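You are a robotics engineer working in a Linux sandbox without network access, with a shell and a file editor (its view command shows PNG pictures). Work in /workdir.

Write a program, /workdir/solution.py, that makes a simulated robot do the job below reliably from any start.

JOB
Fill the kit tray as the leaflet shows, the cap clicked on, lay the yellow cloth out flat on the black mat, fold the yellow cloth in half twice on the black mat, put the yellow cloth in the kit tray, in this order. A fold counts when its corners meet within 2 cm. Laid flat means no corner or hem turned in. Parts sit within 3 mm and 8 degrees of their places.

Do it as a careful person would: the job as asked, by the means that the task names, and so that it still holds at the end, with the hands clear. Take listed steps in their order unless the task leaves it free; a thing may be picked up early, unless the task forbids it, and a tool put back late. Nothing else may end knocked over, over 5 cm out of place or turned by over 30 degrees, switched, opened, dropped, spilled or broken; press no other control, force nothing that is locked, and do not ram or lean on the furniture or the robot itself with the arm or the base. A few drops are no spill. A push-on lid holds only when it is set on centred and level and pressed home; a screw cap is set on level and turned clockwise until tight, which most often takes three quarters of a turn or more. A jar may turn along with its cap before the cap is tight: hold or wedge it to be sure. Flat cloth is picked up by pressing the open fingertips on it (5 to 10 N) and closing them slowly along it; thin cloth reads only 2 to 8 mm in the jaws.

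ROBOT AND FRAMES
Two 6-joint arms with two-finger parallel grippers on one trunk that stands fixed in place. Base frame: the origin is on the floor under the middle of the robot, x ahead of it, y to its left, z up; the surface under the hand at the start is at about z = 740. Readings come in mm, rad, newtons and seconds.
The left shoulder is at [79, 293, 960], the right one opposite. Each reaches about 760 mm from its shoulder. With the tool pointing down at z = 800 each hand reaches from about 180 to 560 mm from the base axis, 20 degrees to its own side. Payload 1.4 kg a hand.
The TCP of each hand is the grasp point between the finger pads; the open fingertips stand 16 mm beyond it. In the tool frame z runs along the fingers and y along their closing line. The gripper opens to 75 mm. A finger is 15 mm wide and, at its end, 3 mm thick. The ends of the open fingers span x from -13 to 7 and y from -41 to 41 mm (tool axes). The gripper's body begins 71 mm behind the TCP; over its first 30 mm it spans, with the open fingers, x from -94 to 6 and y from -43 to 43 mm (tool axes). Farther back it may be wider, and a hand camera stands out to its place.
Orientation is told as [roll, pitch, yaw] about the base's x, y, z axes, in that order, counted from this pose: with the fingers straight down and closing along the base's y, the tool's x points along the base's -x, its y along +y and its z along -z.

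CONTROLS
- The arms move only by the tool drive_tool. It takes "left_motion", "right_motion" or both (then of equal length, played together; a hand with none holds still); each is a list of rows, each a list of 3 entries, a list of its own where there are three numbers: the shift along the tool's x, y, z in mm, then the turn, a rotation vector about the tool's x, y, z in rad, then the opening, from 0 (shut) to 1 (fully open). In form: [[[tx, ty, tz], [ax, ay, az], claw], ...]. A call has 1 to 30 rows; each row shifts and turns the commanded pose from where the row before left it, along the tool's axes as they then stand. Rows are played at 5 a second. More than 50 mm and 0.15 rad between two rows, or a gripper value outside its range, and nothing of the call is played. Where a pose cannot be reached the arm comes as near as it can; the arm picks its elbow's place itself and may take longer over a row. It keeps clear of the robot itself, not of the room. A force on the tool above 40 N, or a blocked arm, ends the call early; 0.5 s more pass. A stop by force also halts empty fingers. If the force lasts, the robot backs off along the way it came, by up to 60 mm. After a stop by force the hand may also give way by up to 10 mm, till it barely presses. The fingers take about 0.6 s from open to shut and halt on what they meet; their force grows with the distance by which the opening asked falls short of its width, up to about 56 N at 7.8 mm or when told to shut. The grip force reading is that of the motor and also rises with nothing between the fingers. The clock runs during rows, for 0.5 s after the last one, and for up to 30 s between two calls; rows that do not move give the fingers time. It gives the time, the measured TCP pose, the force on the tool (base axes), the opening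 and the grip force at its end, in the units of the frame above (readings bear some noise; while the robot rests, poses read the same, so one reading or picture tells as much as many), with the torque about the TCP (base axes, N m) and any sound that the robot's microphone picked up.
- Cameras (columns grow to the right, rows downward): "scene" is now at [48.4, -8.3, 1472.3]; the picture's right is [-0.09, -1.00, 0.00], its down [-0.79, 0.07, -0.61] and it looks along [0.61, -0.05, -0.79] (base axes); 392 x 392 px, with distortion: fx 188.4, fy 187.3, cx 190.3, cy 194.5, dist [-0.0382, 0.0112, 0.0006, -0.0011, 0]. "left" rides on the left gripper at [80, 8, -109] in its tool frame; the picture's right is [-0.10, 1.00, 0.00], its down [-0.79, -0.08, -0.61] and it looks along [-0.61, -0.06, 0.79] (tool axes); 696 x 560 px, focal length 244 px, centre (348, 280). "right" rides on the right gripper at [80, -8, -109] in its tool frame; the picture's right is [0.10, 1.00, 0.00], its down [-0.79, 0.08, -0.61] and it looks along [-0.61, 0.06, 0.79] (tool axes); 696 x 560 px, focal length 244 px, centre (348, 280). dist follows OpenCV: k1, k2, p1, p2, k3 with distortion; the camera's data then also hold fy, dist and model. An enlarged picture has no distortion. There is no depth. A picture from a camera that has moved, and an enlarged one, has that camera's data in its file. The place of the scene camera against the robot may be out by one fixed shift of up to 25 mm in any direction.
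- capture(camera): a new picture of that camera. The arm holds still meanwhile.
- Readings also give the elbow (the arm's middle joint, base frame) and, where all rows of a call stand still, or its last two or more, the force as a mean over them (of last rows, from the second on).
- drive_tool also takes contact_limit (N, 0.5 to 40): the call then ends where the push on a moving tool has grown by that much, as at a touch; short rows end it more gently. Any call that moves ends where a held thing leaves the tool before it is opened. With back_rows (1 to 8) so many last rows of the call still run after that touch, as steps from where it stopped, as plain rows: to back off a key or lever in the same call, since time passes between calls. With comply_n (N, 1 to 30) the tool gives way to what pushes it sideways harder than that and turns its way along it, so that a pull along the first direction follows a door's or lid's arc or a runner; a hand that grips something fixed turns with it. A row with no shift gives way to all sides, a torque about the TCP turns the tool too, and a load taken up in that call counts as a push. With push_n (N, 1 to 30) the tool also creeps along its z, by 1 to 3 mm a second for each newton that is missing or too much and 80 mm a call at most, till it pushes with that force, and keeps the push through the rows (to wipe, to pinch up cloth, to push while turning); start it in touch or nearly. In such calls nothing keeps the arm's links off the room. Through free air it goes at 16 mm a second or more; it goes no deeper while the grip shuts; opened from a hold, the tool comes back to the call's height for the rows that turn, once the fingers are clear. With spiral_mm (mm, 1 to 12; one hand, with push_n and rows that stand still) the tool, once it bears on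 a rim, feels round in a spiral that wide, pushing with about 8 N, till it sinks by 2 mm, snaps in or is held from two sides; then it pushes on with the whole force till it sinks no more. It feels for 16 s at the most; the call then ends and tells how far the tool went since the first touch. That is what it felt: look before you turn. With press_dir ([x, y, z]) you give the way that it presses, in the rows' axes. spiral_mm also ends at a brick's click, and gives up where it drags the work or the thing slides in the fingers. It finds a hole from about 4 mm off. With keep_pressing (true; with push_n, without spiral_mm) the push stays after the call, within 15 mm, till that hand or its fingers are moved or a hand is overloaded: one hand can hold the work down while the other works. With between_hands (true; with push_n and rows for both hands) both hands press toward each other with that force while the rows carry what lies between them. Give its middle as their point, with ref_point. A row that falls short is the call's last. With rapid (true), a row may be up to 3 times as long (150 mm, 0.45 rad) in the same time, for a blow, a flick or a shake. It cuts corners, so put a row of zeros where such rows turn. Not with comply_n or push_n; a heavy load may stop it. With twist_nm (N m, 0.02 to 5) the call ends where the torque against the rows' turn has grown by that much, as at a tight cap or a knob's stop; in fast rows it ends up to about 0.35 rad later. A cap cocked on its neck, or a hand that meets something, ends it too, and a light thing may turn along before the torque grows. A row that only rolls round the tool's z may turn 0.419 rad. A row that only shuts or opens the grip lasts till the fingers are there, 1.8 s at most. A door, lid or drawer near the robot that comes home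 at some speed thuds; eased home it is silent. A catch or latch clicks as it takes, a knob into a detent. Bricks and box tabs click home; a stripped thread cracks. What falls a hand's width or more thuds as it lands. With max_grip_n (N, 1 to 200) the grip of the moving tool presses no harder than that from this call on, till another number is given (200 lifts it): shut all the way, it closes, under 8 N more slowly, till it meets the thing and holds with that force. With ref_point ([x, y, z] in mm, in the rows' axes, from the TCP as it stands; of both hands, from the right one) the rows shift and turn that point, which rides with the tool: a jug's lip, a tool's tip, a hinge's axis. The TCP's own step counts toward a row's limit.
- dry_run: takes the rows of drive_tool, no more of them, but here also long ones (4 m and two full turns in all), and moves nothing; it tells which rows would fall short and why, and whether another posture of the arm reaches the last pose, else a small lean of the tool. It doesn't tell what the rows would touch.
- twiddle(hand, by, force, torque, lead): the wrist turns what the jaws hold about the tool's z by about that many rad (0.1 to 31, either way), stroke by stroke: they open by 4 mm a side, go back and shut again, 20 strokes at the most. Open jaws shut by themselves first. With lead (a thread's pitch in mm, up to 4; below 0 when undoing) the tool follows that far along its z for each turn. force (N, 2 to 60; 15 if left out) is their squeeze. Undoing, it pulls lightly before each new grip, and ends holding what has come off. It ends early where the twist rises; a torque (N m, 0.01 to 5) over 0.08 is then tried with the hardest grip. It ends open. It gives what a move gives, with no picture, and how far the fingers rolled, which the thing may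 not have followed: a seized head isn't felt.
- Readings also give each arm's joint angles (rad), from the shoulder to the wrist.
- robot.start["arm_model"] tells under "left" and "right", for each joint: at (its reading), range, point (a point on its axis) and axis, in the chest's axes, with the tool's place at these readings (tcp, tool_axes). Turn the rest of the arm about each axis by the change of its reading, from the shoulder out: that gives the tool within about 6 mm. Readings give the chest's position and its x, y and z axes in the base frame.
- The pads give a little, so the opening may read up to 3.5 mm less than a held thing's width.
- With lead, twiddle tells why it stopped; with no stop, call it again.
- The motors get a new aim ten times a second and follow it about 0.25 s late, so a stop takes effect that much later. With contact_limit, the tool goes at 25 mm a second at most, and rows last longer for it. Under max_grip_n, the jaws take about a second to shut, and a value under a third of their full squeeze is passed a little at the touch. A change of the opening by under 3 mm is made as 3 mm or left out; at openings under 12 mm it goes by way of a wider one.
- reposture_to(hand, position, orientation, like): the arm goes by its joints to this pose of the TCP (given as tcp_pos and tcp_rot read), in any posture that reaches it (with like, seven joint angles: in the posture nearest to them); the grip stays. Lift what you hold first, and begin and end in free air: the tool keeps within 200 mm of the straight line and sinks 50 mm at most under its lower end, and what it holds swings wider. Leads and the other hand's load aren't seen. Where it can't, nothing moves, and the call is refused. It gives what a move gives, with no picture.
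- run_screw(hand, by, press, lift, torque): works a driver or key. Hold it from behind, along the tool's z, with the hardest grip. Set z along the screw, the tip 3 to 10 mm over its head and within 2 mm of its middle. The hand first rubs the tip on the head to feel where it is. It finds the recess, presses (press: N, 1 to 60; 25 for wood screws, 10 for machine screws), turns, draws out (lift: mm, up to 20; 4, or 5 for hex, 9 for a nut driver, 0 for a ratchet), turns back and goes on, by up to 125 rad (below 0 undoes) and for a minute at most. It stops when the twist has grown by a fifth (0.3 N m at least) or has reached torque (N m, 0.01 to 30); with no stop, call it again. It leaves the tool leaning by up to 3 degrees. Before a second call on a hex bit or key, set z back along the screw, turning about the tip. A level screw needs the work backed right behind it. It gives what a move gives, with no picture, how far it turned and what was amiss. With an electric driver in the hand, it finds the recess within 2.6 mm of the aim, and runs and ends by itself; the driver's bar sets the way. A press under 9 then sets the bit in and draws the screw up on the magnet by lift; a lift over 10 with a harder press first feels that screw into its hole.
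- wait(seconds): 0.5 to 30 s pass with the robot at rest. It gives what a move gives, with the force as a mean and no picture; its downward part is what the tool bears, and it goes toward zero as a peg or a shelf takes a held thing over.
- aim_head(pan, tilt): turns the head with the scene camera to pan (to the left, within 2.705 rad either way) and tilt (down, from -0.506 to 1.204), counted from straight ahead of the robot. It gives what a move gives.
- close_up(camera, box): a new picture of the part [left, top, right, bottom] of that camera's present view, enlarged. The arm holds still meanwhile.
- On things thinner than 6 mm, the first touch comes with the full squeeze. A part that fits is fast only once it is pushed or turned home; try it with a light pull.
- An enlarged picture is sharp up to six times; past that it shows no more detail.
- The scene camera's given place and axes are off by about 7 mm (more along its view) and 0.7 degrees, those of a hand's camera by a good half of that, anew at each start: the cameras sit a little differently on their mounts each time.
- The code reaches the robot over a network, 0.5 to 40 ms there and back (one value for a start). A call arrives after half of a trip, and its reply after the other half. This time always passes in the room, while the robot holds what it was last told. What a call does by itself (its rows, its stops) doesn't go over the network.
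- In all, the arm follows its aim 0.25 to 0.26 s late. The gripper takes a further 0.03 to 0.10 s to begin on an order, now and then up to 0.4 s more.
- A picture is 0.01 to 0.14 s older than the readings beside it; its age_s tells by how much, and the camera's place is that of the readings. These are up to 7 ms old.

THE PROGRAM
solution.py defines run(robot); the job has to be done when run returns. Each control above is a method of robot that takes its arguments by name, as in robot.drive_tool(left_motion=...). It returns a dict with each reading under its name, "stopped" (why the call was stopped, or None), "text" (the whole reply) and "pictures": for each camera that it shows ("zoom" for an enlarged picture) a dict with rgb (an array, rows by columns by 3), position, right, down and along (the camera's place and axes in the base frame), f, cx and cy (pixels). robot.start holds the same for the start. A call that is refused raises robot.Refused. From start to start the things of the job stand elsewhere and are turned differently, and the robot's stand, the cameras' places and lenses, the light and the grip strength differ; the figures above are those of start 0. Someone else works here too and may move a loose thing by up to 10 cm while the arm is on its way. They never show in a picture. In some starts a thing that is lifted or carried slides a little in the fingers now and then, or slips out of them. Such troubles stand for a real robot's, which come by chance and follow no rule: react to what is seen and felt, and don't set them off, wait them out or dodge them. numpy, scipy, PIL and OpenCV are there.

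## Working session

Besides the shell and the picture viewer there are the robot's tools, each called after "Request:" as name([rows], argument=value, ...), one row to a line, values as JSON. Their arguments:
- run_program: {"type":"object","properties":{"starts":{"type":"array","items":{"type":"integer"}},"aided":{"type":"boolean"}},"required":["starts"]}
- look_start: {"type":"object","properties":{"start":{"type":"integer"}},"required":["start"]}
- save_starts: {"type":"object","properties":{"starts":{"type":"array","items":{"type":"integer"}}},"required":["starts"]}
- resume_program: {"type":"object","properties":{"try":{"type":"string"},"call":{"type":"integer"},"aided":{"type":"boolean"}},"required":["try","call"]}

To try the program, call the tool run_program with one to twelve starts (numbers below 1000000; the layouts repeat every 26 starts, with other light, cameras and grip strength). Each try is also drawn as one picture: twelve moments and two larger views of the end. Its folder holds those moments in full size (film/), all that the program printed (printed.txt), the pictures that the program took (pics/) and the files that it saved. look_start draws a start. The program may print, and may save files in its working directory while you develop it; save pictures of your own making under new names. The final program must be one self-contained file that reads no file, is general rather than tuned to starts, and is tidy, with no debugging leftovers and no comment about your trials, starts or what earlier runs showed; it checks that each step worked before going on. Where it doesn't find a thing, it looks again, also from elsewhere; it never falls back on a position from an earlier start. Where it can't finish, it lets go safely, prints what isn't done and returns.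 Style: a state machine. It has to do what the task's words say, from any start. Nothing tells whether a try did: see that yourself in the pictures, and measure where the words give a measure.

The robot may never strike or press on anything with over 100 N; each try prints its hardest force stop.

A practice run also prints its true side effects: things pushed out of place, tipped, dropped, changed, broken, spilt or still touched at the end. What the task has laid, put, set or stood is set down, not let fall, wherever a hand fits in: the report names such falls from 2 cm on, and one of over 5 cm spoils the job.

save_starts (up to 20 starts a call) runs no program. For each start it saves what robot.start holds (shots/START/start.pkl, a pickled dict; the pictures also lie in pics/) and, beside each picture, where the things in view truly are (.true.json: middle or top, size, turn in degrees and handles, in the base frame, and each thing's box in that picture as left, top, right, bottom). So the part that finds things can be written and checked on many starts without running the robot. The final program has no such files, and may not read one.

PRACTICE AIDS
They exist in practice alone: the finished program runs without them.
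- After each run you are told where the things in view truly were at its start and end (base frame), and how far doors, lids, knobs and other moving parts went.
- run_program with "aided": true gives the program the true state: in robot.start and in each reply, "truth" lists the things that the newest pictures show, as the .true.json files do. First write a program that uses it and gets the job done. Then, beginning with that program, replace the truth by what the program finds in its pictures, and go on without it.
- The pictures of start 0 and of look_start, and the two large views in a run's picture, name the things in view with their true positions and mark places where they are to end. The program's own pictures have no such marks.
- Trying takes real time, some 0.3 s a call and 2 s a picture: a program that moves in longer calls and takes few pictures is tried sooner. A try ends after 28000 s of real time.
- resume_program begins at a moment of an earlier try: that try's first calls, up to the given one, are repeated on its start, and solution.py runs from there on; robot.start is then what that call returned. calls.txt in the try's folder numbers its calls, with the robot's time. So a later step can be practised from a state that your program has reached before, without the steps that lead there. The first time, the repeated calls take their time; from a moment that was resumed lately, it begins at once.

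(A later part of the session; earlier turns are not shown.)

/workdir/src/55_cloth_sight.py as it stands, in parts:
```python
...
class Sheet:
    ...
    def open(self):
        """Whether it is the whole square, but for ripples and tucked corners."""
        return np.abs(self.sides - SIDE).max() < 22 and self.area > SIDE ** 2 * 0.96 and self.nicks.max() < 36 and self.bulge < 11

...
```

```bash
cd /workdir; awk '$2>205 && $2<240' runs/174_start143/spy.txt | cut -c1-230 | tail -32; ls runs/174_start143/pics | sed -n 1,200p | tr '\n' ' ' | cut -c1-1800
```

```text
161 205.8 drive_tool {'right_motion': 1}   [[599.6, -114.2, 817.3], 30.7, [8.7, 3.1, 0.1]]
162 206.5 drive_tool {'right_motion': 1}   [[601.2, -112.6, 817.9], 30.7, [6.9, 2.0, -0.3]]
163 207.2 drive_tool {'right_motion': 1}   [[601.4, -112.9, 817.2], 30.7, [-0.5, -1.2, 0.2]]
164 207.9 drive_tool {'right_motion': 1}   [[601.4, -112.9, 817.2], 30.7, [-1.4, -0.4, 0.2]]
165 208.7 drive_tool {'right_motion': 1}   [[602.8, -112.0, 818.3], 30.7, [3.9, 1.8, 0.3]]
166 209.4 drive_tool {'right_motion': 1}   [[594.2, -115.1, 812.0], 30.7, [-0.6, -0.6, -1.0]]
167 210.1 drive_tool {'right_motion': 1}   [[602.5, -112.1, 816.8], 30.7, [-2.3, -2.4, -0.4]]
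168 210.8 drive_tool {'right_motion': 1}   [[593.6, -115.1, 811.2], 30.7, [7.5, 2.0, -1.5]]
169 211.6 drive_tool {'right_motion': 1}   [[596.4, -114.5, 814.5], 30.7, [11.0, 3.4, -1.1]]
170 212.3 drive_tool {'right_motion': 1}   [[595.2, -114.7, 810.7], 30.7, [6.7, 2.7, -1.3]]
171 213.0 drive_tool {'right_motion': 1}   [[595.0, -114.7, 810.3], 30.7, [-1.2, -0.4, -1.5]]
172 213.7 drive_tool {'right_motion': 1}   [[596.1, -114.7, 810.8], 30.7, [-10.7, -3.3, -0.9]]
173 214.4 drive_tool {'right_motion': 1}   [[596.8, -114.2, 809.6], 30.7, [-0.8, 0.0, -0.7]]
174 215.2 drive_tool {'right_motion': 1}   [[596.8, -114.3, 809.6], 30.7, [-3.2, -1.5, -0.8]]
175 215.9 drive_tool {'right_motion': 1}   [[598.2, -113.4, 811.6], 30.7, [-1.3, -1.2, -0.8]]
176 216.6 drive_tool {'right_motion': 1}   [[598.2, -113.4, 811.7], 30.7, [-1.2, 0.0, -1.0]]
177 217.9 drive_tool {'right_motion': 4}   [[597.5, -113.6, 806.9], 30.7, [1.3, 0.0, -0.3]]
178 219.5 drive_tool {'right_motion': 5}   [[601.9, -112.6, 808.1], 30.7, [-4.1, -1.1, 4.5]]
179 220.7 drive_tool {'right_motion': 3}   [[601.5, -113.5, 807.9], 30.7, [-3.5, -0.5, 3.5]]
180 221.8 drive_tool {'right_motion': 3}   [[602.0, -114.6, 806.1], 30.7, [-9.4, -3.4, 5.2]]
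183 223.3 drive_tool {'right_motion': 4}   [[599.4, -115.3, 810.7], 30.7, [11.6, 3.6, -2.2]]
185 224.9 drive_tool {'right_motion': 5}   [[584.1, -120.8, 832.4], 30.7, [-12.4, -3.5, -4.0]]
186 229.2 drive_tool {'right_motion': 18}   [[421.9, -314.8, 808.9], 30.7, [-1.0, 0.3, 5.0]]
188 230.2 drive_tool {'right_motion': 2}   [[433.4, -314.9, 805.7], 30.7, [0.3, -0.3, 10.9]]
189 231.8 drive_tool {'right_motion': 5}   [[448.3, -316.1, 802.1], 30.7, [-0.1, 0.4, 12.5]]
190 232.5 drive_tool {'right_motion': 1}   [[449.9, -315.8, 802.8], 30.7, [1.9, -0.3, -0.4]]
191 233.8 drive_tool {'right_motion': 4, 'max_grip_n': 200}   [[449.2, -316.3, 802.7], 51.8, [-0.6, -0.2, 0.3]]
192 235.5 drive_tool {'right_motion': 6}   [[407.0, -313.1, 856.4], 51.8, [4.3, 0.1, -0.2]]
193 238.6 drive_tool {'left_motion': 12, 'right_motion': 12}   [[150.7, 501.7, 1006.3], 29.6, [-0.7, -1.9, -2.4], [151.6, -501.1, 1005.6], 51.8, [-0.1, 0.6, -3.2]]
194 239.3 drive_tool {'left_motion': 1, 'right_motion': 1}   [[150.7, 501.8, 1006.4], 29.6, [-1.0, -2.2, -1.4], [151.5, -501.0, 1006.0], 51.8, [-0.1, -1.0, -2.0]]
000_left.json 000_left.png 000_right.json 000_right.png 000_scene.json 000_scene.png 006_scene.json 006_scene.png 007_zoom.json 007_zoom.png 009_scene.json 009_scene.png 010_zoom.json 010_zoom.png 012_zoom.json 012_zoom.png 015_left.json 015_left.png 017_left.json 017_left.png 019_left.json 019_left.png 022_left.json 022_left.png 024_left.json 024_left.png 027_left.json 027_left.png 029_left.json 029_left.png 033_zoom.json 033_zoom.png 036_zoom.json 036_zoom.png 038_zoom.json 038_zoom.png 041_right.json 041_right.png 043_right.json 043_right.png 045_right.json 045_right.png 048_right.json 048_right.png 050_right.json 050_right.png 052_right.json 052_right.png 055_right.json 055_right.png 059_zoom.json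 059_zoom.png 060_zoom.json 060_zoom.png 061_zoom.json 061_zoom.png 062_zoom.json 062_zoom.png 063_zoom.json 063_zoom.png 064_zoom.json 064_zoom.png 065_zoom.json 065_zoom.png 066_zoom.json 066_zoom.png 067_zoom.json 067_zoom.png 071_zoom.json 071_zoom.png 079_zoom.json 079_zoom.png 087_zoom.json 087_zoom.png 088_zoom.json 088_zoom.png 089_zoom.json 089_zoom.png 090_zoom.json 090_zoom.png 091_zoom.json 091_zoom.png 092_zoom.json 092_zoom.png 093_zoom.json 093_zoom.png 094_zoom.json 094_zoom.png 099_zoom.json 099_zoom.png 1002_zoom.json 1002_zoom.png 1003_zoom.json 1003_zoom.png 1004_zoom.json 1004_zoom.png 1005_zoom.json 1005_zoom.png 1006_zoom.json 1006_zoom.png 1007_zoom.json 1007_zoom.png 1008_zoom.json 1008_zoom.png 1009_zoom.json 1009_zoom.png 1010_zoom.json 1010_zoom.png 1011_zoom.json 1011_zoom.png 1012_zoom.json 1012_zoom.png 1013_zoom.json 1013_zoom.png 1014_zoom.json 1014_zoom.png 1015_zoom.json 1015_zoom.png 1017_zoom.json 1017_zoom.png 1020_zoom.json 1020_zoom.png 1023_zoom.json 1023_zoom.png 1026_zoom.json 1026_zoom.png 1030_zoom.json 1030_zoom.png 1033_zoom.js
```

```bash
cd /workdir; python3 - <<'E'
import cv2,glob,numpy as np
fs=[f for f in sorted(glob.glob('runs/174_start143/pics/*.png')) if 140<=int(f.split('/')[-1].split('_')[0])<=192]
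print([f.split('/')[-1] for f in fs])
ims=[cv2.resize(cv2.imread(f),(420,340)) for f in fs]
for im,f in zip(ims,fs): cv2.putText(im,f.split('/')[-1],(5,15),0,0.5,(0,0,255),1)
while len(ims)%3: ims.append(ims[0]*0)
cv2.imwrite('view/a.png',np.vstack([np.hstack(ims[i:i+3]) for i in range(0,len(ims),3)]))
E
awk '$2>187 && $2<206' runs/174_start143/spy.txt | cut -c1-230 | tail -22
```

```text
['142_zoom.png', '143_zoom.png', '144_zoom.png', '145_zoom.png', '146_zoom.png', '147_zoom.png', '148_zoom.png', '149_zoom.png', '150_zoom.png', '154_zoom.png', '165_zoom.png', '166_zoom.png', '167_zoom.png', '168_zoom.png', '169_zoom.png', '170_zoom.png', '171_zoom.png', '172_zoom.png', '173_zoom.png', '176_zoom.png', '183_zoom.png', '184_zoom.png', '186_zoom.png']
139 187.3 drive_tool {'left_motion': 6, 'right_motion': 6}   [[151.4, 502.5, 1008.3], 29.6, [3.6, 4.1, 2.1], [149.3, -502.6, 1010.3], 40.6, [0.8, 1.5, -1.4]]
149 189.0 drive_tool {'left_motion': 1}   [[151.1, 502.5, 1008.5], 29.6, [2.6, 1.9, 0.8]]
150 191.6 drive_tool {'right_motion': 10}   [[333.6, -339.9, 840.6], 53.6, [1.4, -1.1, 0.4]]
152 193.2 drive_tool {'right_motion': 5}   [[363.7, -345.7, 790.7], 53.6, [-5.1, 1.7, 2.3]]
153 194.2 drive_tool {'right_motion': 2}   [[370.4, -346.6, 778.4], 53.6, [-3.9, 1.8, 1.2]]
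154 196.9 drive_tool {'right_motion': 7, 'max_grip_n': 30}   [[370.6, -346.6, 778.5], 30.7, [-2.4, 0.6, 0.5]]
155 198.2 drive_tool {'right_motion': 4}   [[368.2, -346.3, 799.3], 30.7, [-1.3, 0.3, -2.7]]
156 203.7 drive_tool {'right_motion': 24}   [[596.9, -114.7, 828.9], 30.7, [-4.7, -2.1, -0.4]]
159 205.0 drive_tool {'right_motion': 3}   [[603.3, -112.6, 820.9], 30.7, [3.9, 1.2, 0.5]]
161 205.8 drive_tool {'right_motion': 1}   [[599.6, -114.2, 817.3], 30.7, [8.7, 3.1, 0.1]]
```

View /workdir/view/a.png

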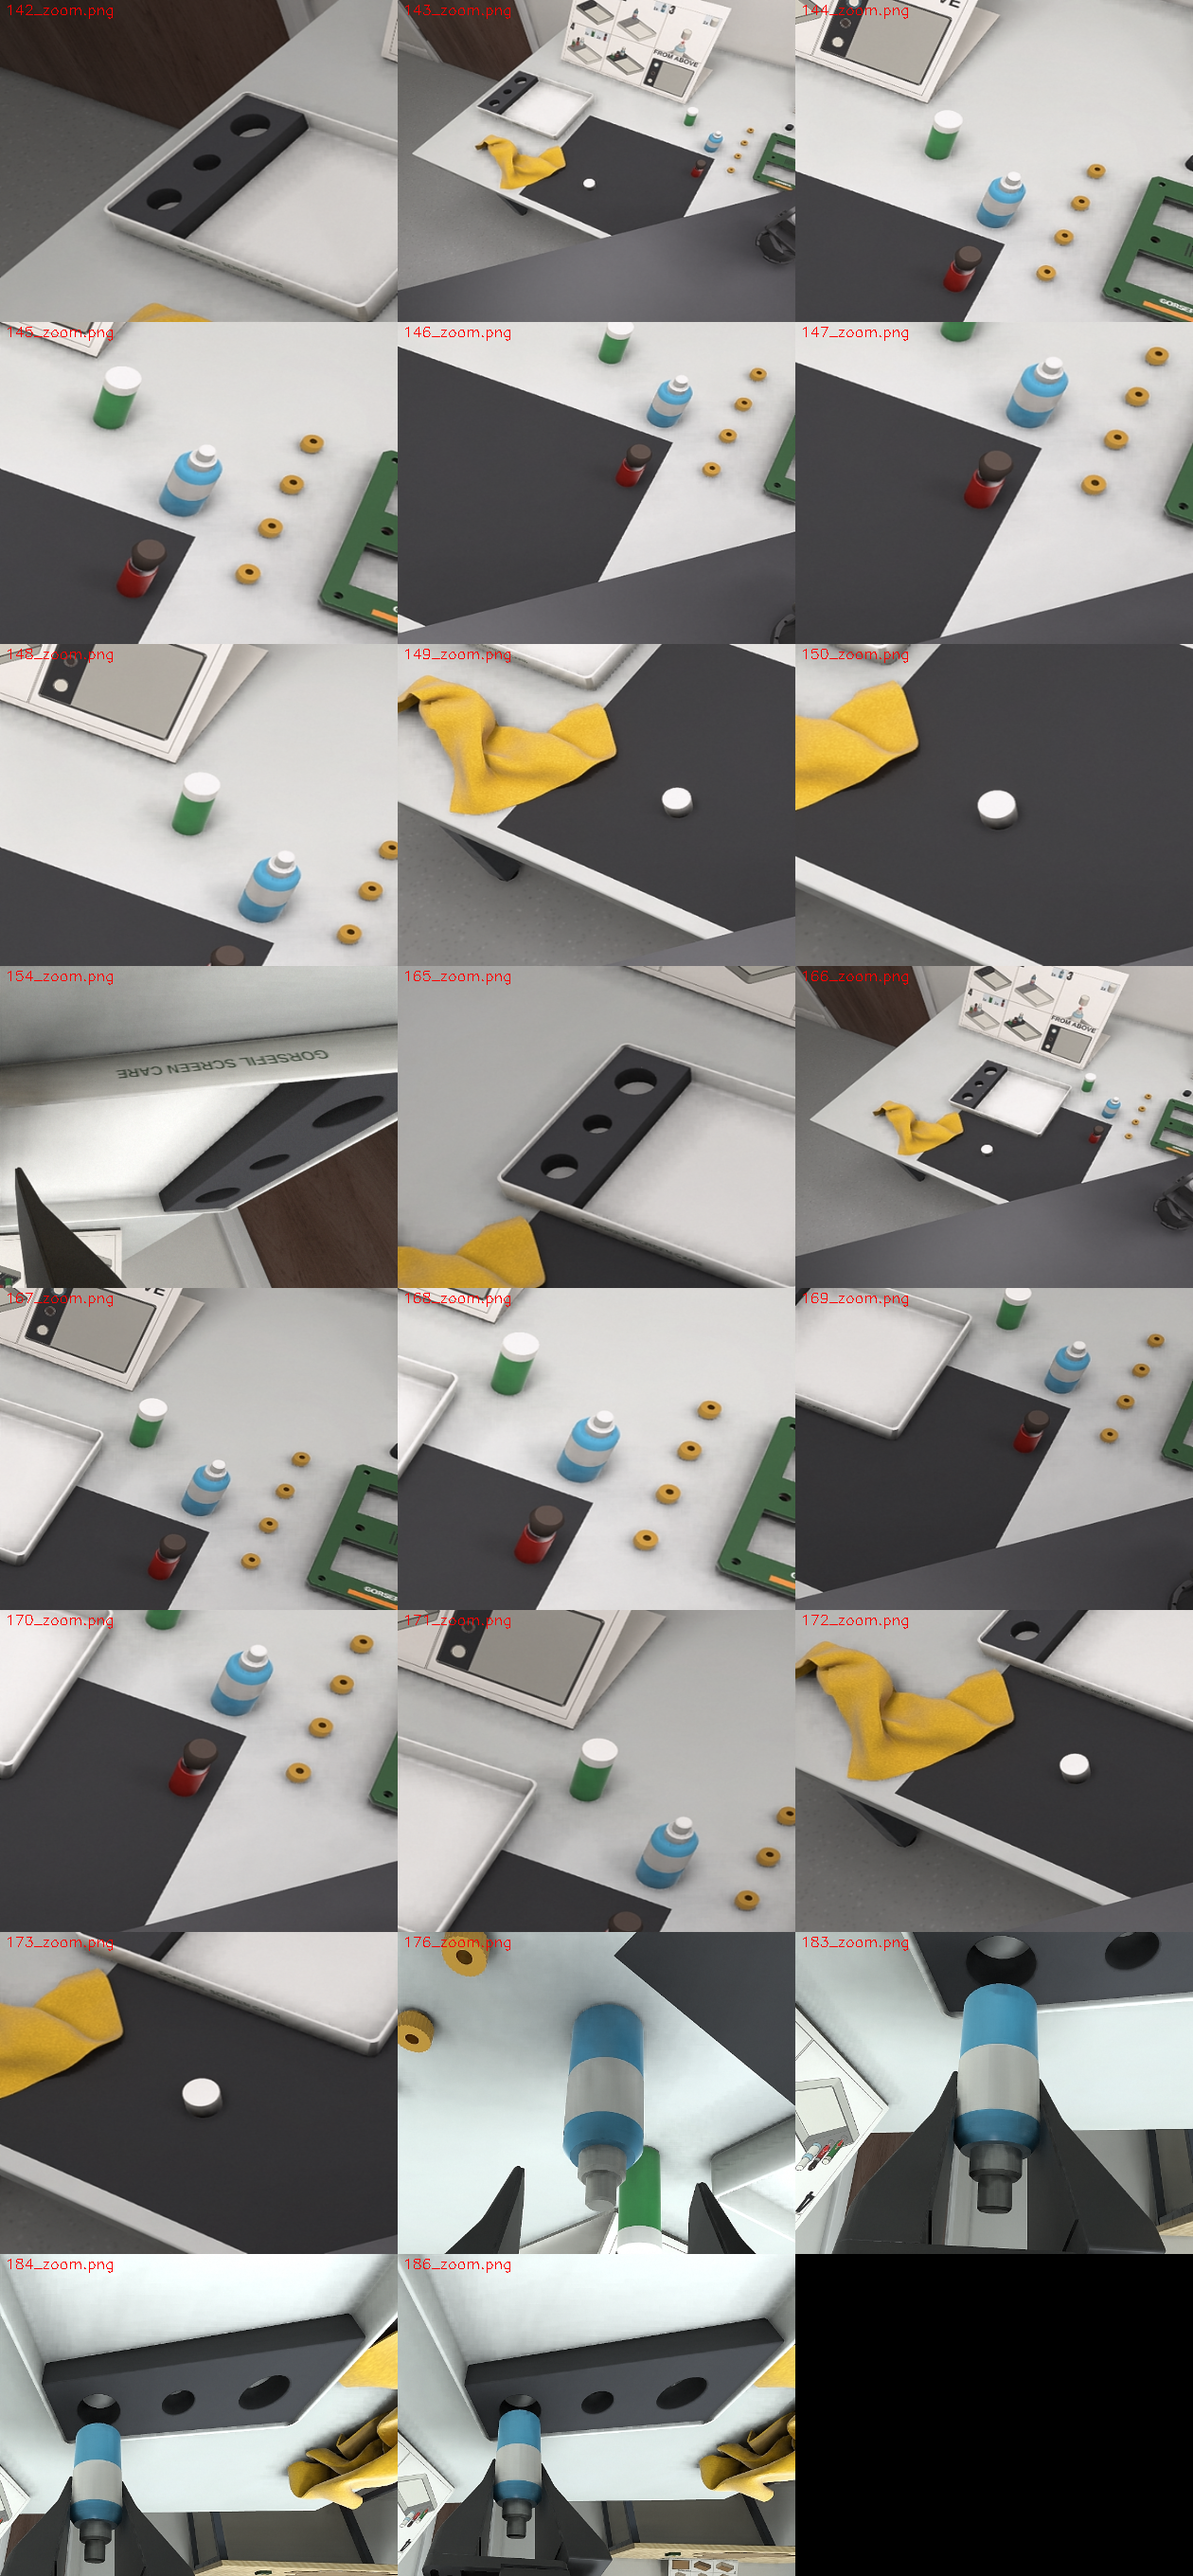

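```bash
cd /workdir; python3 - <<'E'
import cv2,glob,numpy as np
fs=[f for f in sorted(glob.glob('runs/174_start143/pics/*.png')) if 193<=int(f.split('/')[-1].split('_')[0])<=216]
print([f.split('/')[-1] for f in fs])
ims=[cv2.resize(cv2.imread(f),(520,420)) for f in fs[:4]]
for im,f in zip(ims,fs): cv2.putText(im,f.split('/')[-1],(5,15),0,0.5,(0,0,255),1)
while len(ims)%2: ims.append(ims[0]*0)
cv2.imwrite('view/a.png',np.vstack([np.hstack(ims[i:i+2]) for i in range(0,len(ims),2)]))
E
grep -n "def nudge" -A22 src/20_arm.py; grep -n "def relax" -A10 src/20_arm.py; grep -n "def lift" -A14 src/30_rig.py; grep -n "FOAM\b.*=\|FLOOR.*=\|HOLES" src/40_tray.py | head; grep -n "^SPRAY\|^BRUSH\|^TUBE\|^CAP\|^COLLAR" src/40_tray.py
```

```text
['209_zoom.png', '210_zoom.png', '212_zoom.png', '215_zoom.png']
54:    def nudge(self, turns):
55-        """Lead the joints that are to turn a little further than before, until they slip."""
56-        senses = np.sign(turns)
57-        strain = np.maximum(senses * (self.aim + self.lead - self.q) + 0.0015, 0.6 * self.friction + 0.6 * np.abs(turns))
58-        self.aim = np.where(senses, self.q + turns, self.aim)
59-        self.lead = np.where(senses, senses * strain - turns, self.lead)
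60-
61-    def row_to(self, q, claw):
62-        """The next row for drive_tool; it leads each moving joint by as much as its friction holds it back."""
63-        moved = q - self.aim
64-        self.lead = self.lead + np.minimum(np.abs(moved) / 0.004, 1) * (self.friction * np.sign(moved) - self.lead)
65-        self.aim, self.claw = q, float(np.clip(claw, 0, 1))
66-        step = twist_between(self.command, self.chain(np.clip(q + self.lead, *self.limits.T))[:2])
67-        step = step / max(1, norm(step[:3]) / 48, norm(step[3:]) / 0.145)
68-        axes, self.command = self.command[1], shifted(self.command, step)
69-        return [(step[:3] @ axes).tolist(), (step[3:] @ axes).tolist(), self.claw]
70-
71-    def give(self, q, force):
72-        """How far the joints' aims must lie beyond a touch at q for the hand to push with this force."""
73-        position, _, axes, points = self.true_chain(q)
74-        return np.cross(axes, position - points) @ force / self.STIFFNESS
75-
76-    def measure_links(self):
50:    def relax(self):
51-        """Aim at where the joints are, so that the hand presses on nothing."""
52-        self.aim, self.lead = self.q.copy(), np.zeros(6)
53-
54-    def nudge(self, turns):
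55-        """Lead the joints that are to turn a little further than before, until they slip."""
56-        senses = np.sign(turns)
57-        strain = np.maximum(senses * (self.aim + self.lead - self.q) + 0.0015, 0.6 * self.friction + 0.6 * np.abs(turns))
58-        self.aim = np.where(senses, self.q + turns, self.aim)
59-        self.lead = np.where(senses, senses * strain - turns, self.lead)
60-
133:    def lift(self, arm, rise):
134-        """Raise a hand straight up, as long as it reaches that."""
135-        return self.play({arm: [self.raised(arm, arm.aim, height) for height in np.linspace(0, rise, int(rise / 6) + 2)[1:]]})
136-
137-    def route(self, arm, end, step, gap):
138-        """A path by the joints on which the hand and its load keep clear of what stands about."""
139-        best = (-np.inf, None)
140-        for first, last in sorted(itertools.product((0, 50, 100, 160), repeat=2), key=sum):
141-            stops = [arm.aim, self.raised(arm, arm.aim, first), self.raised(arm, end, last), end]
142-            path = [q for a, b in zip(stops, stops[1:]) if a is not b for q in self.swing_path(arm, a, b, step)] or [end]
143-            dense = np.linspace([arm.aim] + path[:-1], path, 4).swapaxes(0, 1).reshape(-1, 6)
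144-            positions, axes = map(np.array, zip(*(arm.true_chain(q)[:2] for q in dense)))
145-            gaps = self.clearance(positions, axes, gap=gap, load=arm.load)
146-            from_ends = [gaps[i] - 4 + 0.15 * norm(positions - positions[i]) for i in (0, -1)]
147-            spare = (gaps - np.minimum(np.min(from_ends, 0), 22)).min()
9:    FLOOR, FOAM, RIM = 4.0, 27.0, 30.0
10:    HOLES = {"spray": (55.0, 16.7), "brush": (-3.0, 11.1), "tube": (-57.5, 13.6)}      # x and radius
17:        return self.world([self.HOLES[name][0], 90.0])
43:        for x, radius in self.HOLES.values():
245:SPRAY = Part("spray", 16.0, 87.0, blueness, [(0.0, 27.5), (55.7, 63.0)])
246:TUBE = Part("tube", 13.0, 66.0, greenness, [(0.0, 55.5)])
247:BRUSH = Part("brush", 10.2, 72.0, redness, [(0.0, 42.7)])
248:CAP = WhitePart("cap", 12.4, 26.0)
250:CAP_SEAT, COLLAR = 66.5, 75.5               # heights on the spray: of the cap's rim when it is on, and of the collar's top
```

View /workdir/view/a.png

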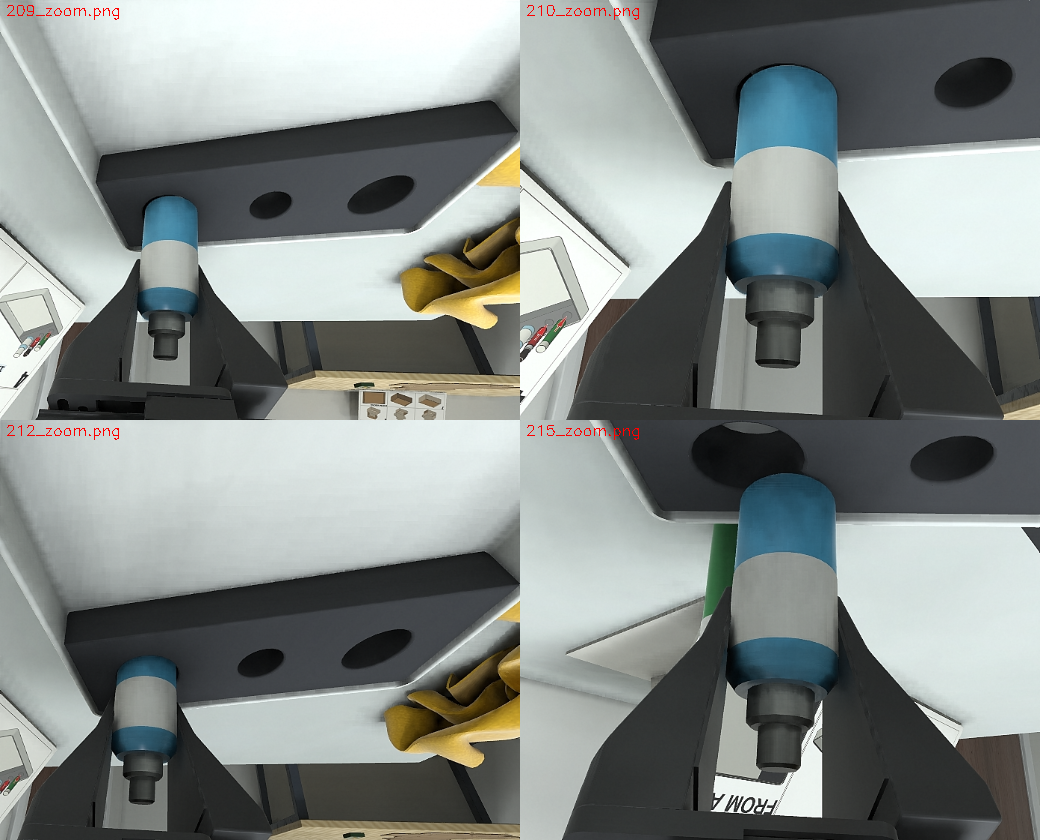

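```bash
cd /workdir; sed -n 60,200p src/30_rig.py; grep -n "def reach" -A32 src/20_arm.py; for k in 186 209 210 212 215; do python3 -c "
import json;d=json.load(open('runs/174_start143/pics/${k}_zoom.json'));print({k:d[k] for k in d if k in('position','along')})"; done
```

```text
            try:
                self.heard(self.robot.reposture_to(hand=arm.name, position=position.tolist(),
                                                   orientation=angles.tolist(), like=like.tolist()))
            except self.robot.Refused:
                continue
            arm.command, arm.lead, arm.in_step = (position, axes), np.zeros(6), not self.reply["stopped"]

    @staticmethod
    def joint_path(arm, poses):
        path = []
        for pose in poses:
            q = arm.reach(pose, -0.02)
            if q is None:
                raise Trouble(f"the {arm.name} hand cannot reach {np.round(pose[0])}")
            path.append(q)
        return path

    def move(self, goals, step=20.0, claws=None, **options):
        """Move hands in straight lines through their lists of poses, in step with each other."""
        poses = {arm: [] for arm in goals}
        starts = {arm: arm.goal for arm in goals}
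        for ends in zip(*goals.values()):
            twists = {arm: twist_between(starts[arm], end) for arm, end in zip(goals, ends)}
            count = max(max(norm(t[:3]) / step, norm(t[3:]) / min(0.105, step / 150)) for t in twists.values())
            count = max(int(np.ceil(count)), 1)
            for arm, end in zip(goals, ends):
                poses[arm] += [shifted(starts[arm], twists[arm] * (i + 1) / count) for i in range(count)]
                starts[arm] = end
        return self.play({arm: self.joint_path(arm, poses[arm]) for arm in goals}, claws, **options)

    def line(self, arm, *poses, step=20.0, claw=None, **options):
        return self.move({arm: poses}, step, None if claw is None else {arm: claw}, **options)

    def shift(self, arm, offset, **options):
        position, axes = arm.goal
        return self.line(arm, (position + offset, axes), **options)

    def grip(self, claws, rows=4, **options):
        return self.play({arm: [arm.aim] * rows for arm in claws}, claws, **options)

    def settle(self, *arms, within=2.0):
        """Lead the joints on until friction no longer keeps the hands off their aims."""
        for _ in range(4):
            off = [arm for arm in arms if norm(arm.pose[0] - arm.goal[0]) > within]
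            for arm in off:
                arm.lead = arm.lead + np.clip(arm.aim - arm.q, -0.02, 0.02)
            if not off or not self.play({arm: [arm.aim] for arm in off}):
                return

    def swing_path(self, arm, start, end, step):
        """A path by the joints that sinks no lower than the line between its ends."""
        heights = [arm.true_chain(q)[0][2] for q in (start, end)]
        for count in itertools.count(1):
            path = [start + (end - start) * i / count for i in range(count + 1)]
            poses = [arm.chain(q)[:2] for q in path]
            twists = np.array([twist_between(a, b) for a, b in zip(poses, poses[1:])])
            if norm(twists[:, :3]).max() < step and norm(twists[:, 3:]).max() < 0.105:
                break
        for i in range(1, count):
            position, axes = arm.true_chain(path[i])[:2]
            lack = heights[0] + (heights[1] - heights[0]) * i / count - position[2]
            raised = arm.reach((position + UP * lack, axes), -0.02) if lack > 0 else None
            path[i] = path[i] if raised is None else raised
        return path[1:]

    @staticmethod
    def raised(arm, q, rise):
        """Joint readings with the hand higher by rise, and drawn in as far as that takes."""
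        position, axes = arm.true_chain(q)[:2]
        inward = np.r_[unit(arm.base - position[:2]), 0]
        lifted = (arm.reach((position + UP * rise + inward * pull, axes), 0.0) for pull in np.arange(0, 2 * rise, 15))
        return next((found for found in lifted if found is not None), q)

    def lift(self, arm, rise):
        """Raise a hand straight up, as long as it reaches that."""
        return self.play({arm: [self.raised(arm, arm.aim, height) for height in np.linspace(0, rise, int(rise / 6) + 2)[1:]]})

    def route(self, arm, end, step, gap):
        """A path by the joints on which the hand and its load keep clear of what stands about."""
        best = (-np.inf, None)
        for first, last in sorted(itertools.product((0, 50, 100, 160), repeat=2), key=sum):
            stops = [arm.aim, self.raised(arm, arm.aim, first), self.raised(arm, end, last), end]
            path = [q for a, b in zip(stops, stops[1:]) if a is not b for q in self.swing_path(arm, a, b, step)] or [end]
            dense = np.linspace([arm.aim] + path[:-1], path, 4).swapaxes(0, 1).reshape(-1, 6)
            positions, axes = map(np.array, zip(*(arm.true_chain(q)[:2] for q in dense)))
            gaps = self.clearance(positions, axes, gap=gap, load=arm.load)
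            from_ends = [gaps[i] - 4 + 0.15 * norm(positions - positions[i]) for i in (0, -1)]
            spare = (gaps - np.minimum(np.min(from_ends, 0), 22)).min()
            if spare > best[0]:
                best = (spare, path)
            if spare >= 0:
                break
        return best[1]

    def in_turns(self, left, right):
        """The two arms' paths, with pauses where they would come too near each other; None if there is no way."""
        balls = [[arm.balls(*arm.true_chain(q)[:2]) for q in path] for arm, path in zip(self.arms, (left, right))]
        gaps = np.array([[ball_gap(a, b) for b in balls[1]] for a in balls[0]])
        least = min(20.0, gaps[0, 0] - 3, gaps[-1, -1] - 3)
        ways = {(0, 0): []}
        for i, j in zip(*np.nonzero(gaps >= least)):
            before = [ways[cell] for cell in ((i - 1, j), (i, j - 1), (i - 1, j - 1)) if cell in ways]
            if before:
                ways[i, j] = min(before, key=len) + [(i, j)]
        way = ways.get((len(left) - 1, len(right) - 1))
        return way and {self.left: [left[i] for i, _ in way], self.right: [right[j] for _, j in way]}

    def swing(self, goals, step=34.0, claws=None):
        """Take hands through free air to joint readings."""
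        self.sync(*goals)
        gaps = {arm: max(arm.gap, (claws or {}).get(arm, 0) * FULL_GAP) for arm in goals}
        paths = self.in_turns(*[[arm.aim] + (self.route(arm, goals[arm], step, gaps[arm]) if arm in goals else [])
                                for arm in self.arms])
        if paths is None:
            raise Trouble("the arms are in each other's way")
        if not self.play({arm: paths[arm] for arm in goals}, claws):
            raise Trouble("an arm was stopped on its way: " + str(self.reply["stopped"]))
        for arm in goals:
            lag = np.clip(arm.aim - arm.q, -0.01, 0.01) * arm.lead / arm.friction
            arm.friction = np.clip(arm.friction + 0.15 * lag * arm.in_step, 0.001, 0.03)

    def park(self, *arms):
        """Swing the arms out to their sides, high above the bench."""
        for _ in range(4):
            try:
                return self.swing(dict.fromkeys(arms, np.array([-1.15, -0.1, 1.8, 1.35, 1.57, 0.0])))
            except Trouble:
                for arm in arms:
                    self.edge_away(arm)
        raise Trouble("the arms do not get clear of the work")

    def edge_away(self, arm):
        """Take a hand a short way to where it has more room."""
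        (position, axes), other = arm.goal, self.other(arm)
        positions = position + 30 * np.stack(grid([-1, 0, 1], [-1, 0, 1], [0, 1]), -1)
        turns = np.tile(axes, (len(positions), 1, 1))
        gaps = ball_gap(arm.balls(positions, turns), other.balls(*other.goal)), self.clearance(positions, turns, gap=arm.gap)
        room = np.minimum(gaps, 60).sum(0) - 1000 * (arm.rough_joints(positions, turns)[1] < 0.05)
        self.line(arm, (positions[room.argmax()], axes), step=10)

    def clearance(self, positions, axes, ignore=(), skim=0.0, gap=None, load=()):
165:    def reach(self, pose, margin=0.06):
166-        """Joint readings that truly give this pose with room to spare, or None."""
167-        q, room = self.rough_joints(*pose)
168-        if room < margin - 0.1:
169-            return None
170-        q, reached = self.solve(pose, np.clip(q, *self.limits.T), self.true_chain)
171-        return q if reached and self.room(q) >= margin else None
172-
173-    def room(self, q):
174-        """How far the joints are from their ends, and the elbow from being stretched."""
175-        ends = np.minimum(q - self.limits[:, 0], self.limits[:, 1] - q)
176-        return np.minimum(ends.min(-1), q[..., 2] - 0.3)
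177-
178-    @property
179-    def pose(self):
180-        return self.true_chain(self.q)[:2]
181-
182-    @property
183-    def goal(self):
184-        """Where the hand was last sent."""
185-        return self.true_chain(self.aim)[:2]
186-
187-    @property
188-    def camera_mount(self):
189-        return shifted(self.mount, self.error[18:])
190-
191-    def camera(self, pose):
192-        position, axes = self.camera_mount
193-        return pose[0] + pose[1] @ position, pose[1] @ axes
194-
195-    def place(self, view):
196-        """Give a picture of this hand's camera its true pose, and the hand's."""
197-        view.hand = self.true_chain(view.q)[:2]
{'position': [505.2, -177.8, 888.0], 'along': [0.7339, 0.488, -0.4725]}
{'position': [504.9, -179.6, 874.9], 'along': [0.7261, 0.4843, -0.488]}
{'position': [505.1, -179.5, 874.1], 'along': [0.7259, 0.4844, -0.4883]}
{'position': [504.1, -179.6, 883.0], 'along': [0.7128, 0.479, -0.5123]}
{'position': [302.3, -312.1, 873.4], 'along': [0.8918, -0.0194, -0.4521]}
```

```bash
cd /workdir; for s in 131 150; do echo == $s; awk '/STATE halve/{f=1} f' runs/174_start$s/log.txt | cut -c1-260 | tail -42; done
```

```text
== 131
#9 call 483 area 65504 sides [250. 255. 255. 252.] diag [359. 357.] nicks [0.3 0.3 1.5 2.3] bulge 4.0
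STATE halve 656.3 45 1237
   halve [ 44. 145.] [ 1.   -0.01] left turn 0.0
   unmoved 0 560
   flaps left [110.5  90. ] gap 2.5 lead -1.0
      true flaps [[-13.0, 110.0], [-22.0, -90.0]]
   flaps right [97.5 93. ] gap 2.9 lead 1.0
      true flaps [[-17.0, 95.0], [-26.0, -86.0]]
    hang [[[-23, 5, -93], [-17, 8, -109]], [[19, -7, -99], [12, -6, -97]]] tip z 135
   lean [('left', np.float64(0.46), np.float64(0.05)), ('right', np.float64(0.45), np.float64(-0.25))]
    laid near [4, 3, 2] [-1, -11, 1] far [4, -12, 3] [10, -13, 6] tip [19, -108, 18] max 261
    swivel near [7, 1, 2] [2, -12, 1] far [5, -12, 3] [11, -13, 5] tip [41, -103, 6] max 259
STATE quarter 704.6 57 1356
   pin [77. 39.] [ 0.2 -1. ] 46.0
    pinned near [8, 1, 2] [3, -12, 1] far [5, -11, 2] [10, -12, 5] tip [41, -103, 6] max 257
MARK pinned call + 510
   slip gap 2.5 left cost 0.86 [0.9 0.9] [0.6 0.9] floor 1.0
    slip near [8, -7, 12] [5, -14, 6] far [5, -11, 2] [10, -12, 5] tip [23, -26, 8] max 255
   far [  9. -12.]
MARK slip call + 522
    down near [-7, -24, 6] [-8, -16, 11] far [4, -11, 3] [9, -11, 6] tip [-22, -41, 12] max 21
    out near [-4, -25, 6] [-9, -20, 10] far [5, -13, 3] [9, -13, 6] tip [3, -50, 54] max 20
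STATE pack 743.3 58 1485
  truth [[29, -113, 6], [29, -109, 3], [22, -95, 10], [17, -100, 6]] top 21.0 open 0.28 pairs [5, 8, 15, 17, 18, 20]
#10 call 536 area 17499 sides [129. 143. 124. 124.] diag [182. 184.] nicks [0.4 3.2 0.7 0.2] bulge 4.0
   shove None (np.float64(0.94), array([-20., -42.]), 0.5, ['left'])
   unmoved 1 251
STATE pack 776.9 71 1546
  truth [[59, -81, 6], [57, -77, 3], [44, -67, 10], [42, -75, 6]] top 21.0 open 0.29 pairs [5, 9, 15, 18, 18, 21]
#11 call 550 area 17480 sides [129. 138. 125. 127.] diag [183. 183.] nicks [0.3 0.5 0.9 0.2] bulge 4.5
MARK pad call + 550
   pin [71. 39.] [-0. -1.] 46.0
   unmoved 0 0
   slip gap 4.3 left cost 0.4 [0.7 1.1] [0.8 0.9] floor 0.8
    slip near [4, -2, 6] [1, 6, 8] far [-109, -15, 9] [-92, -15, 7] tip [33, -23, 7] max 35
   over [[112, 303, 182], [130, 272, 42], [135, 281, 176], [121, 285, 185]] top 216.0 open 0.15 pairs [17, 20, 32, 134, 144, 145]
   down [[66, 363, 15], [46, 261, 17], [98, 349, 12], [82, 352, 21]] top 55.0 open 0.26 pairs [19, 20, 35, 98, 102, 104]
STATE survey 841.8 72 1718
STATE inspect 845.0 72 1721
  truth [[63, 362, 8], [47, 262, 17], [107, 362, 7], [96, 364, 9]] top 48.0 open 0.29 pairs [11, 33, 44, 102, 113, 117]
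#12 call 593 area 11499 sides [ 15. 174. 123. 133.] diag [176. 142.] nicks [ 0.8  1.5 19.3  0.8] bulge 22.2
   bed [[-17.0, 69.0], [-32.0, 72.0], [-84.0, -95.0], [33.0, -54.0]] [74. 82.]
== 150
STATE halve 536.8 30 734
   halve [125. -93.] [0.93 0.37] right turn 0.4
   unmoved 1 590
   flaps left [114.5  96.5] gap 2.2 lead -1.0
      true flaps [[-15.0, 112.0], [-19.0, -109.0]]
   flaps right [109. 114.] gap 2.6 lead 1.0
      true flaps [[-13.0, 108.0], [-21.0, -113.0]]
    hang [[[-14, 28, -83], [-27, 32, -81]], [[-6, -21, -107], [-10, -6, -107]]] tip z 135
   lean [('left', np.float64(0.79), np.float64(-0.25)), ('right', np.float64(0.82), np.float64(-0.05))]
    laid near [1, 3, 1] [-4, 7, 3] far [-2, 8, 1] [2, 5, 1] tip [16, -107, 16] max 256
    swivel near [1, 2, 2] [-4, 6, 3] far [-2, 9, 1] [2, 5, 1] tip [38, -104, 7] max 256
STATE quarter 608.9 66 879
   pin [71. 39.] [0. 1.] 46.0
    pinned near [1, 2, 1] [-4, 5, 3] far [-2, 8, 2] [2, 4, 1] tip [37, -104, 7] max 257
MARK pinned call + 462
   slip gap 2.4 right cost 0.19 [0.7 1.1] [0.8 0.9] floor -0.3
    slip near [5, 5, 9] [0, 8, 14] far [-2, 8, 2] [2, 4, 1] tip [26, -26, 7] max 253
   far [2.2 2. ]
MARK slip call + 474
    down near [-7, 10, 14] [-5, 8, 15] far [2, 5, 3] [3, 2, 2] tip [-28, -25, 11] max 17
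    out near [-3, 11, 5] [5, 4, 3] far [2, 4, 2] [4, 2, 1] tip [0, -35, 53] max 12
STATE pack 650.0 66 1010
  truth [[34, 146, 3], [43, 141, 5], [32, 144, 1], [35, 143, 2]] top 30.0 open 0.26 pairs [3, 3, 3, 9, 10, 12]
#5 call 488 area 16978 sides [136. 126. 132. 116.] diag [181. 180.] nicks [5.8 1.  1.2 1.8] bulge 3.4
   shove None (np.float64(1.73), array([-40., -63.]), 2.5, ['right'])
   unmoved 2 327
STATE pack 691.6 81 1106
  truth [[-115, -98, 4], [-116, -90, 5], [-111, -97, 1], [-113, -95, 2]] top 29.0 open 0.26 pairs [3, 4, 5, 7, 8, 9]
#6 call 502 area 15276 sides [126. 122. 122. 110.] diag [173. 167.] nicks [0.1 0.2 0.1 0.2] bulge 4.3
MARK pad call + 502
   pin [84. 32.] [-0.7  0.7] 46.0
   unmoved 0 467
   slip gap 4.3 left cost 0.54 [0.7 1.1] [0.8 0.9] floor 1.0
    slip near [11, 9, 3] [20, 12, 5] far [-105, 13, 14] [-71, -3, 33] tip [36, -22, 11] max 53
   over [[140, 306, 181], [136, 341, 190], [120, 277, 179], [127, 289, 177]] top 217.0 open 0.15 pairs [14, 22, 35, 36, 54, 67]
   down [[187, 250, 17], [181, 251, 22], [153, 221, 18], [156, 232, 6]] top 57.0 open 0.22 pairs [8, 17, 35, 37, 41, 45]
STATE survey 760.8 82 1308
STATE inspect 766.7 82 1314
  truth [[188, 238, 15], [181, 251, 18], [144, 218, 5], [150, 231, 5]] top 47.0 open 0.23 pairs [14, 15, 39, 40, 49, 51]
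#7 call 546 area 14412 sides [145. 122.  77. 126.] diag [167. 159.] nicks [2.9 1.6 0.5 0.4] bulge 21.4
   bed [[77.0, 70.0], [-67.0, 63.0], [-34.0, -55.0], [43.0, -51.0]] [72. 71.]
```

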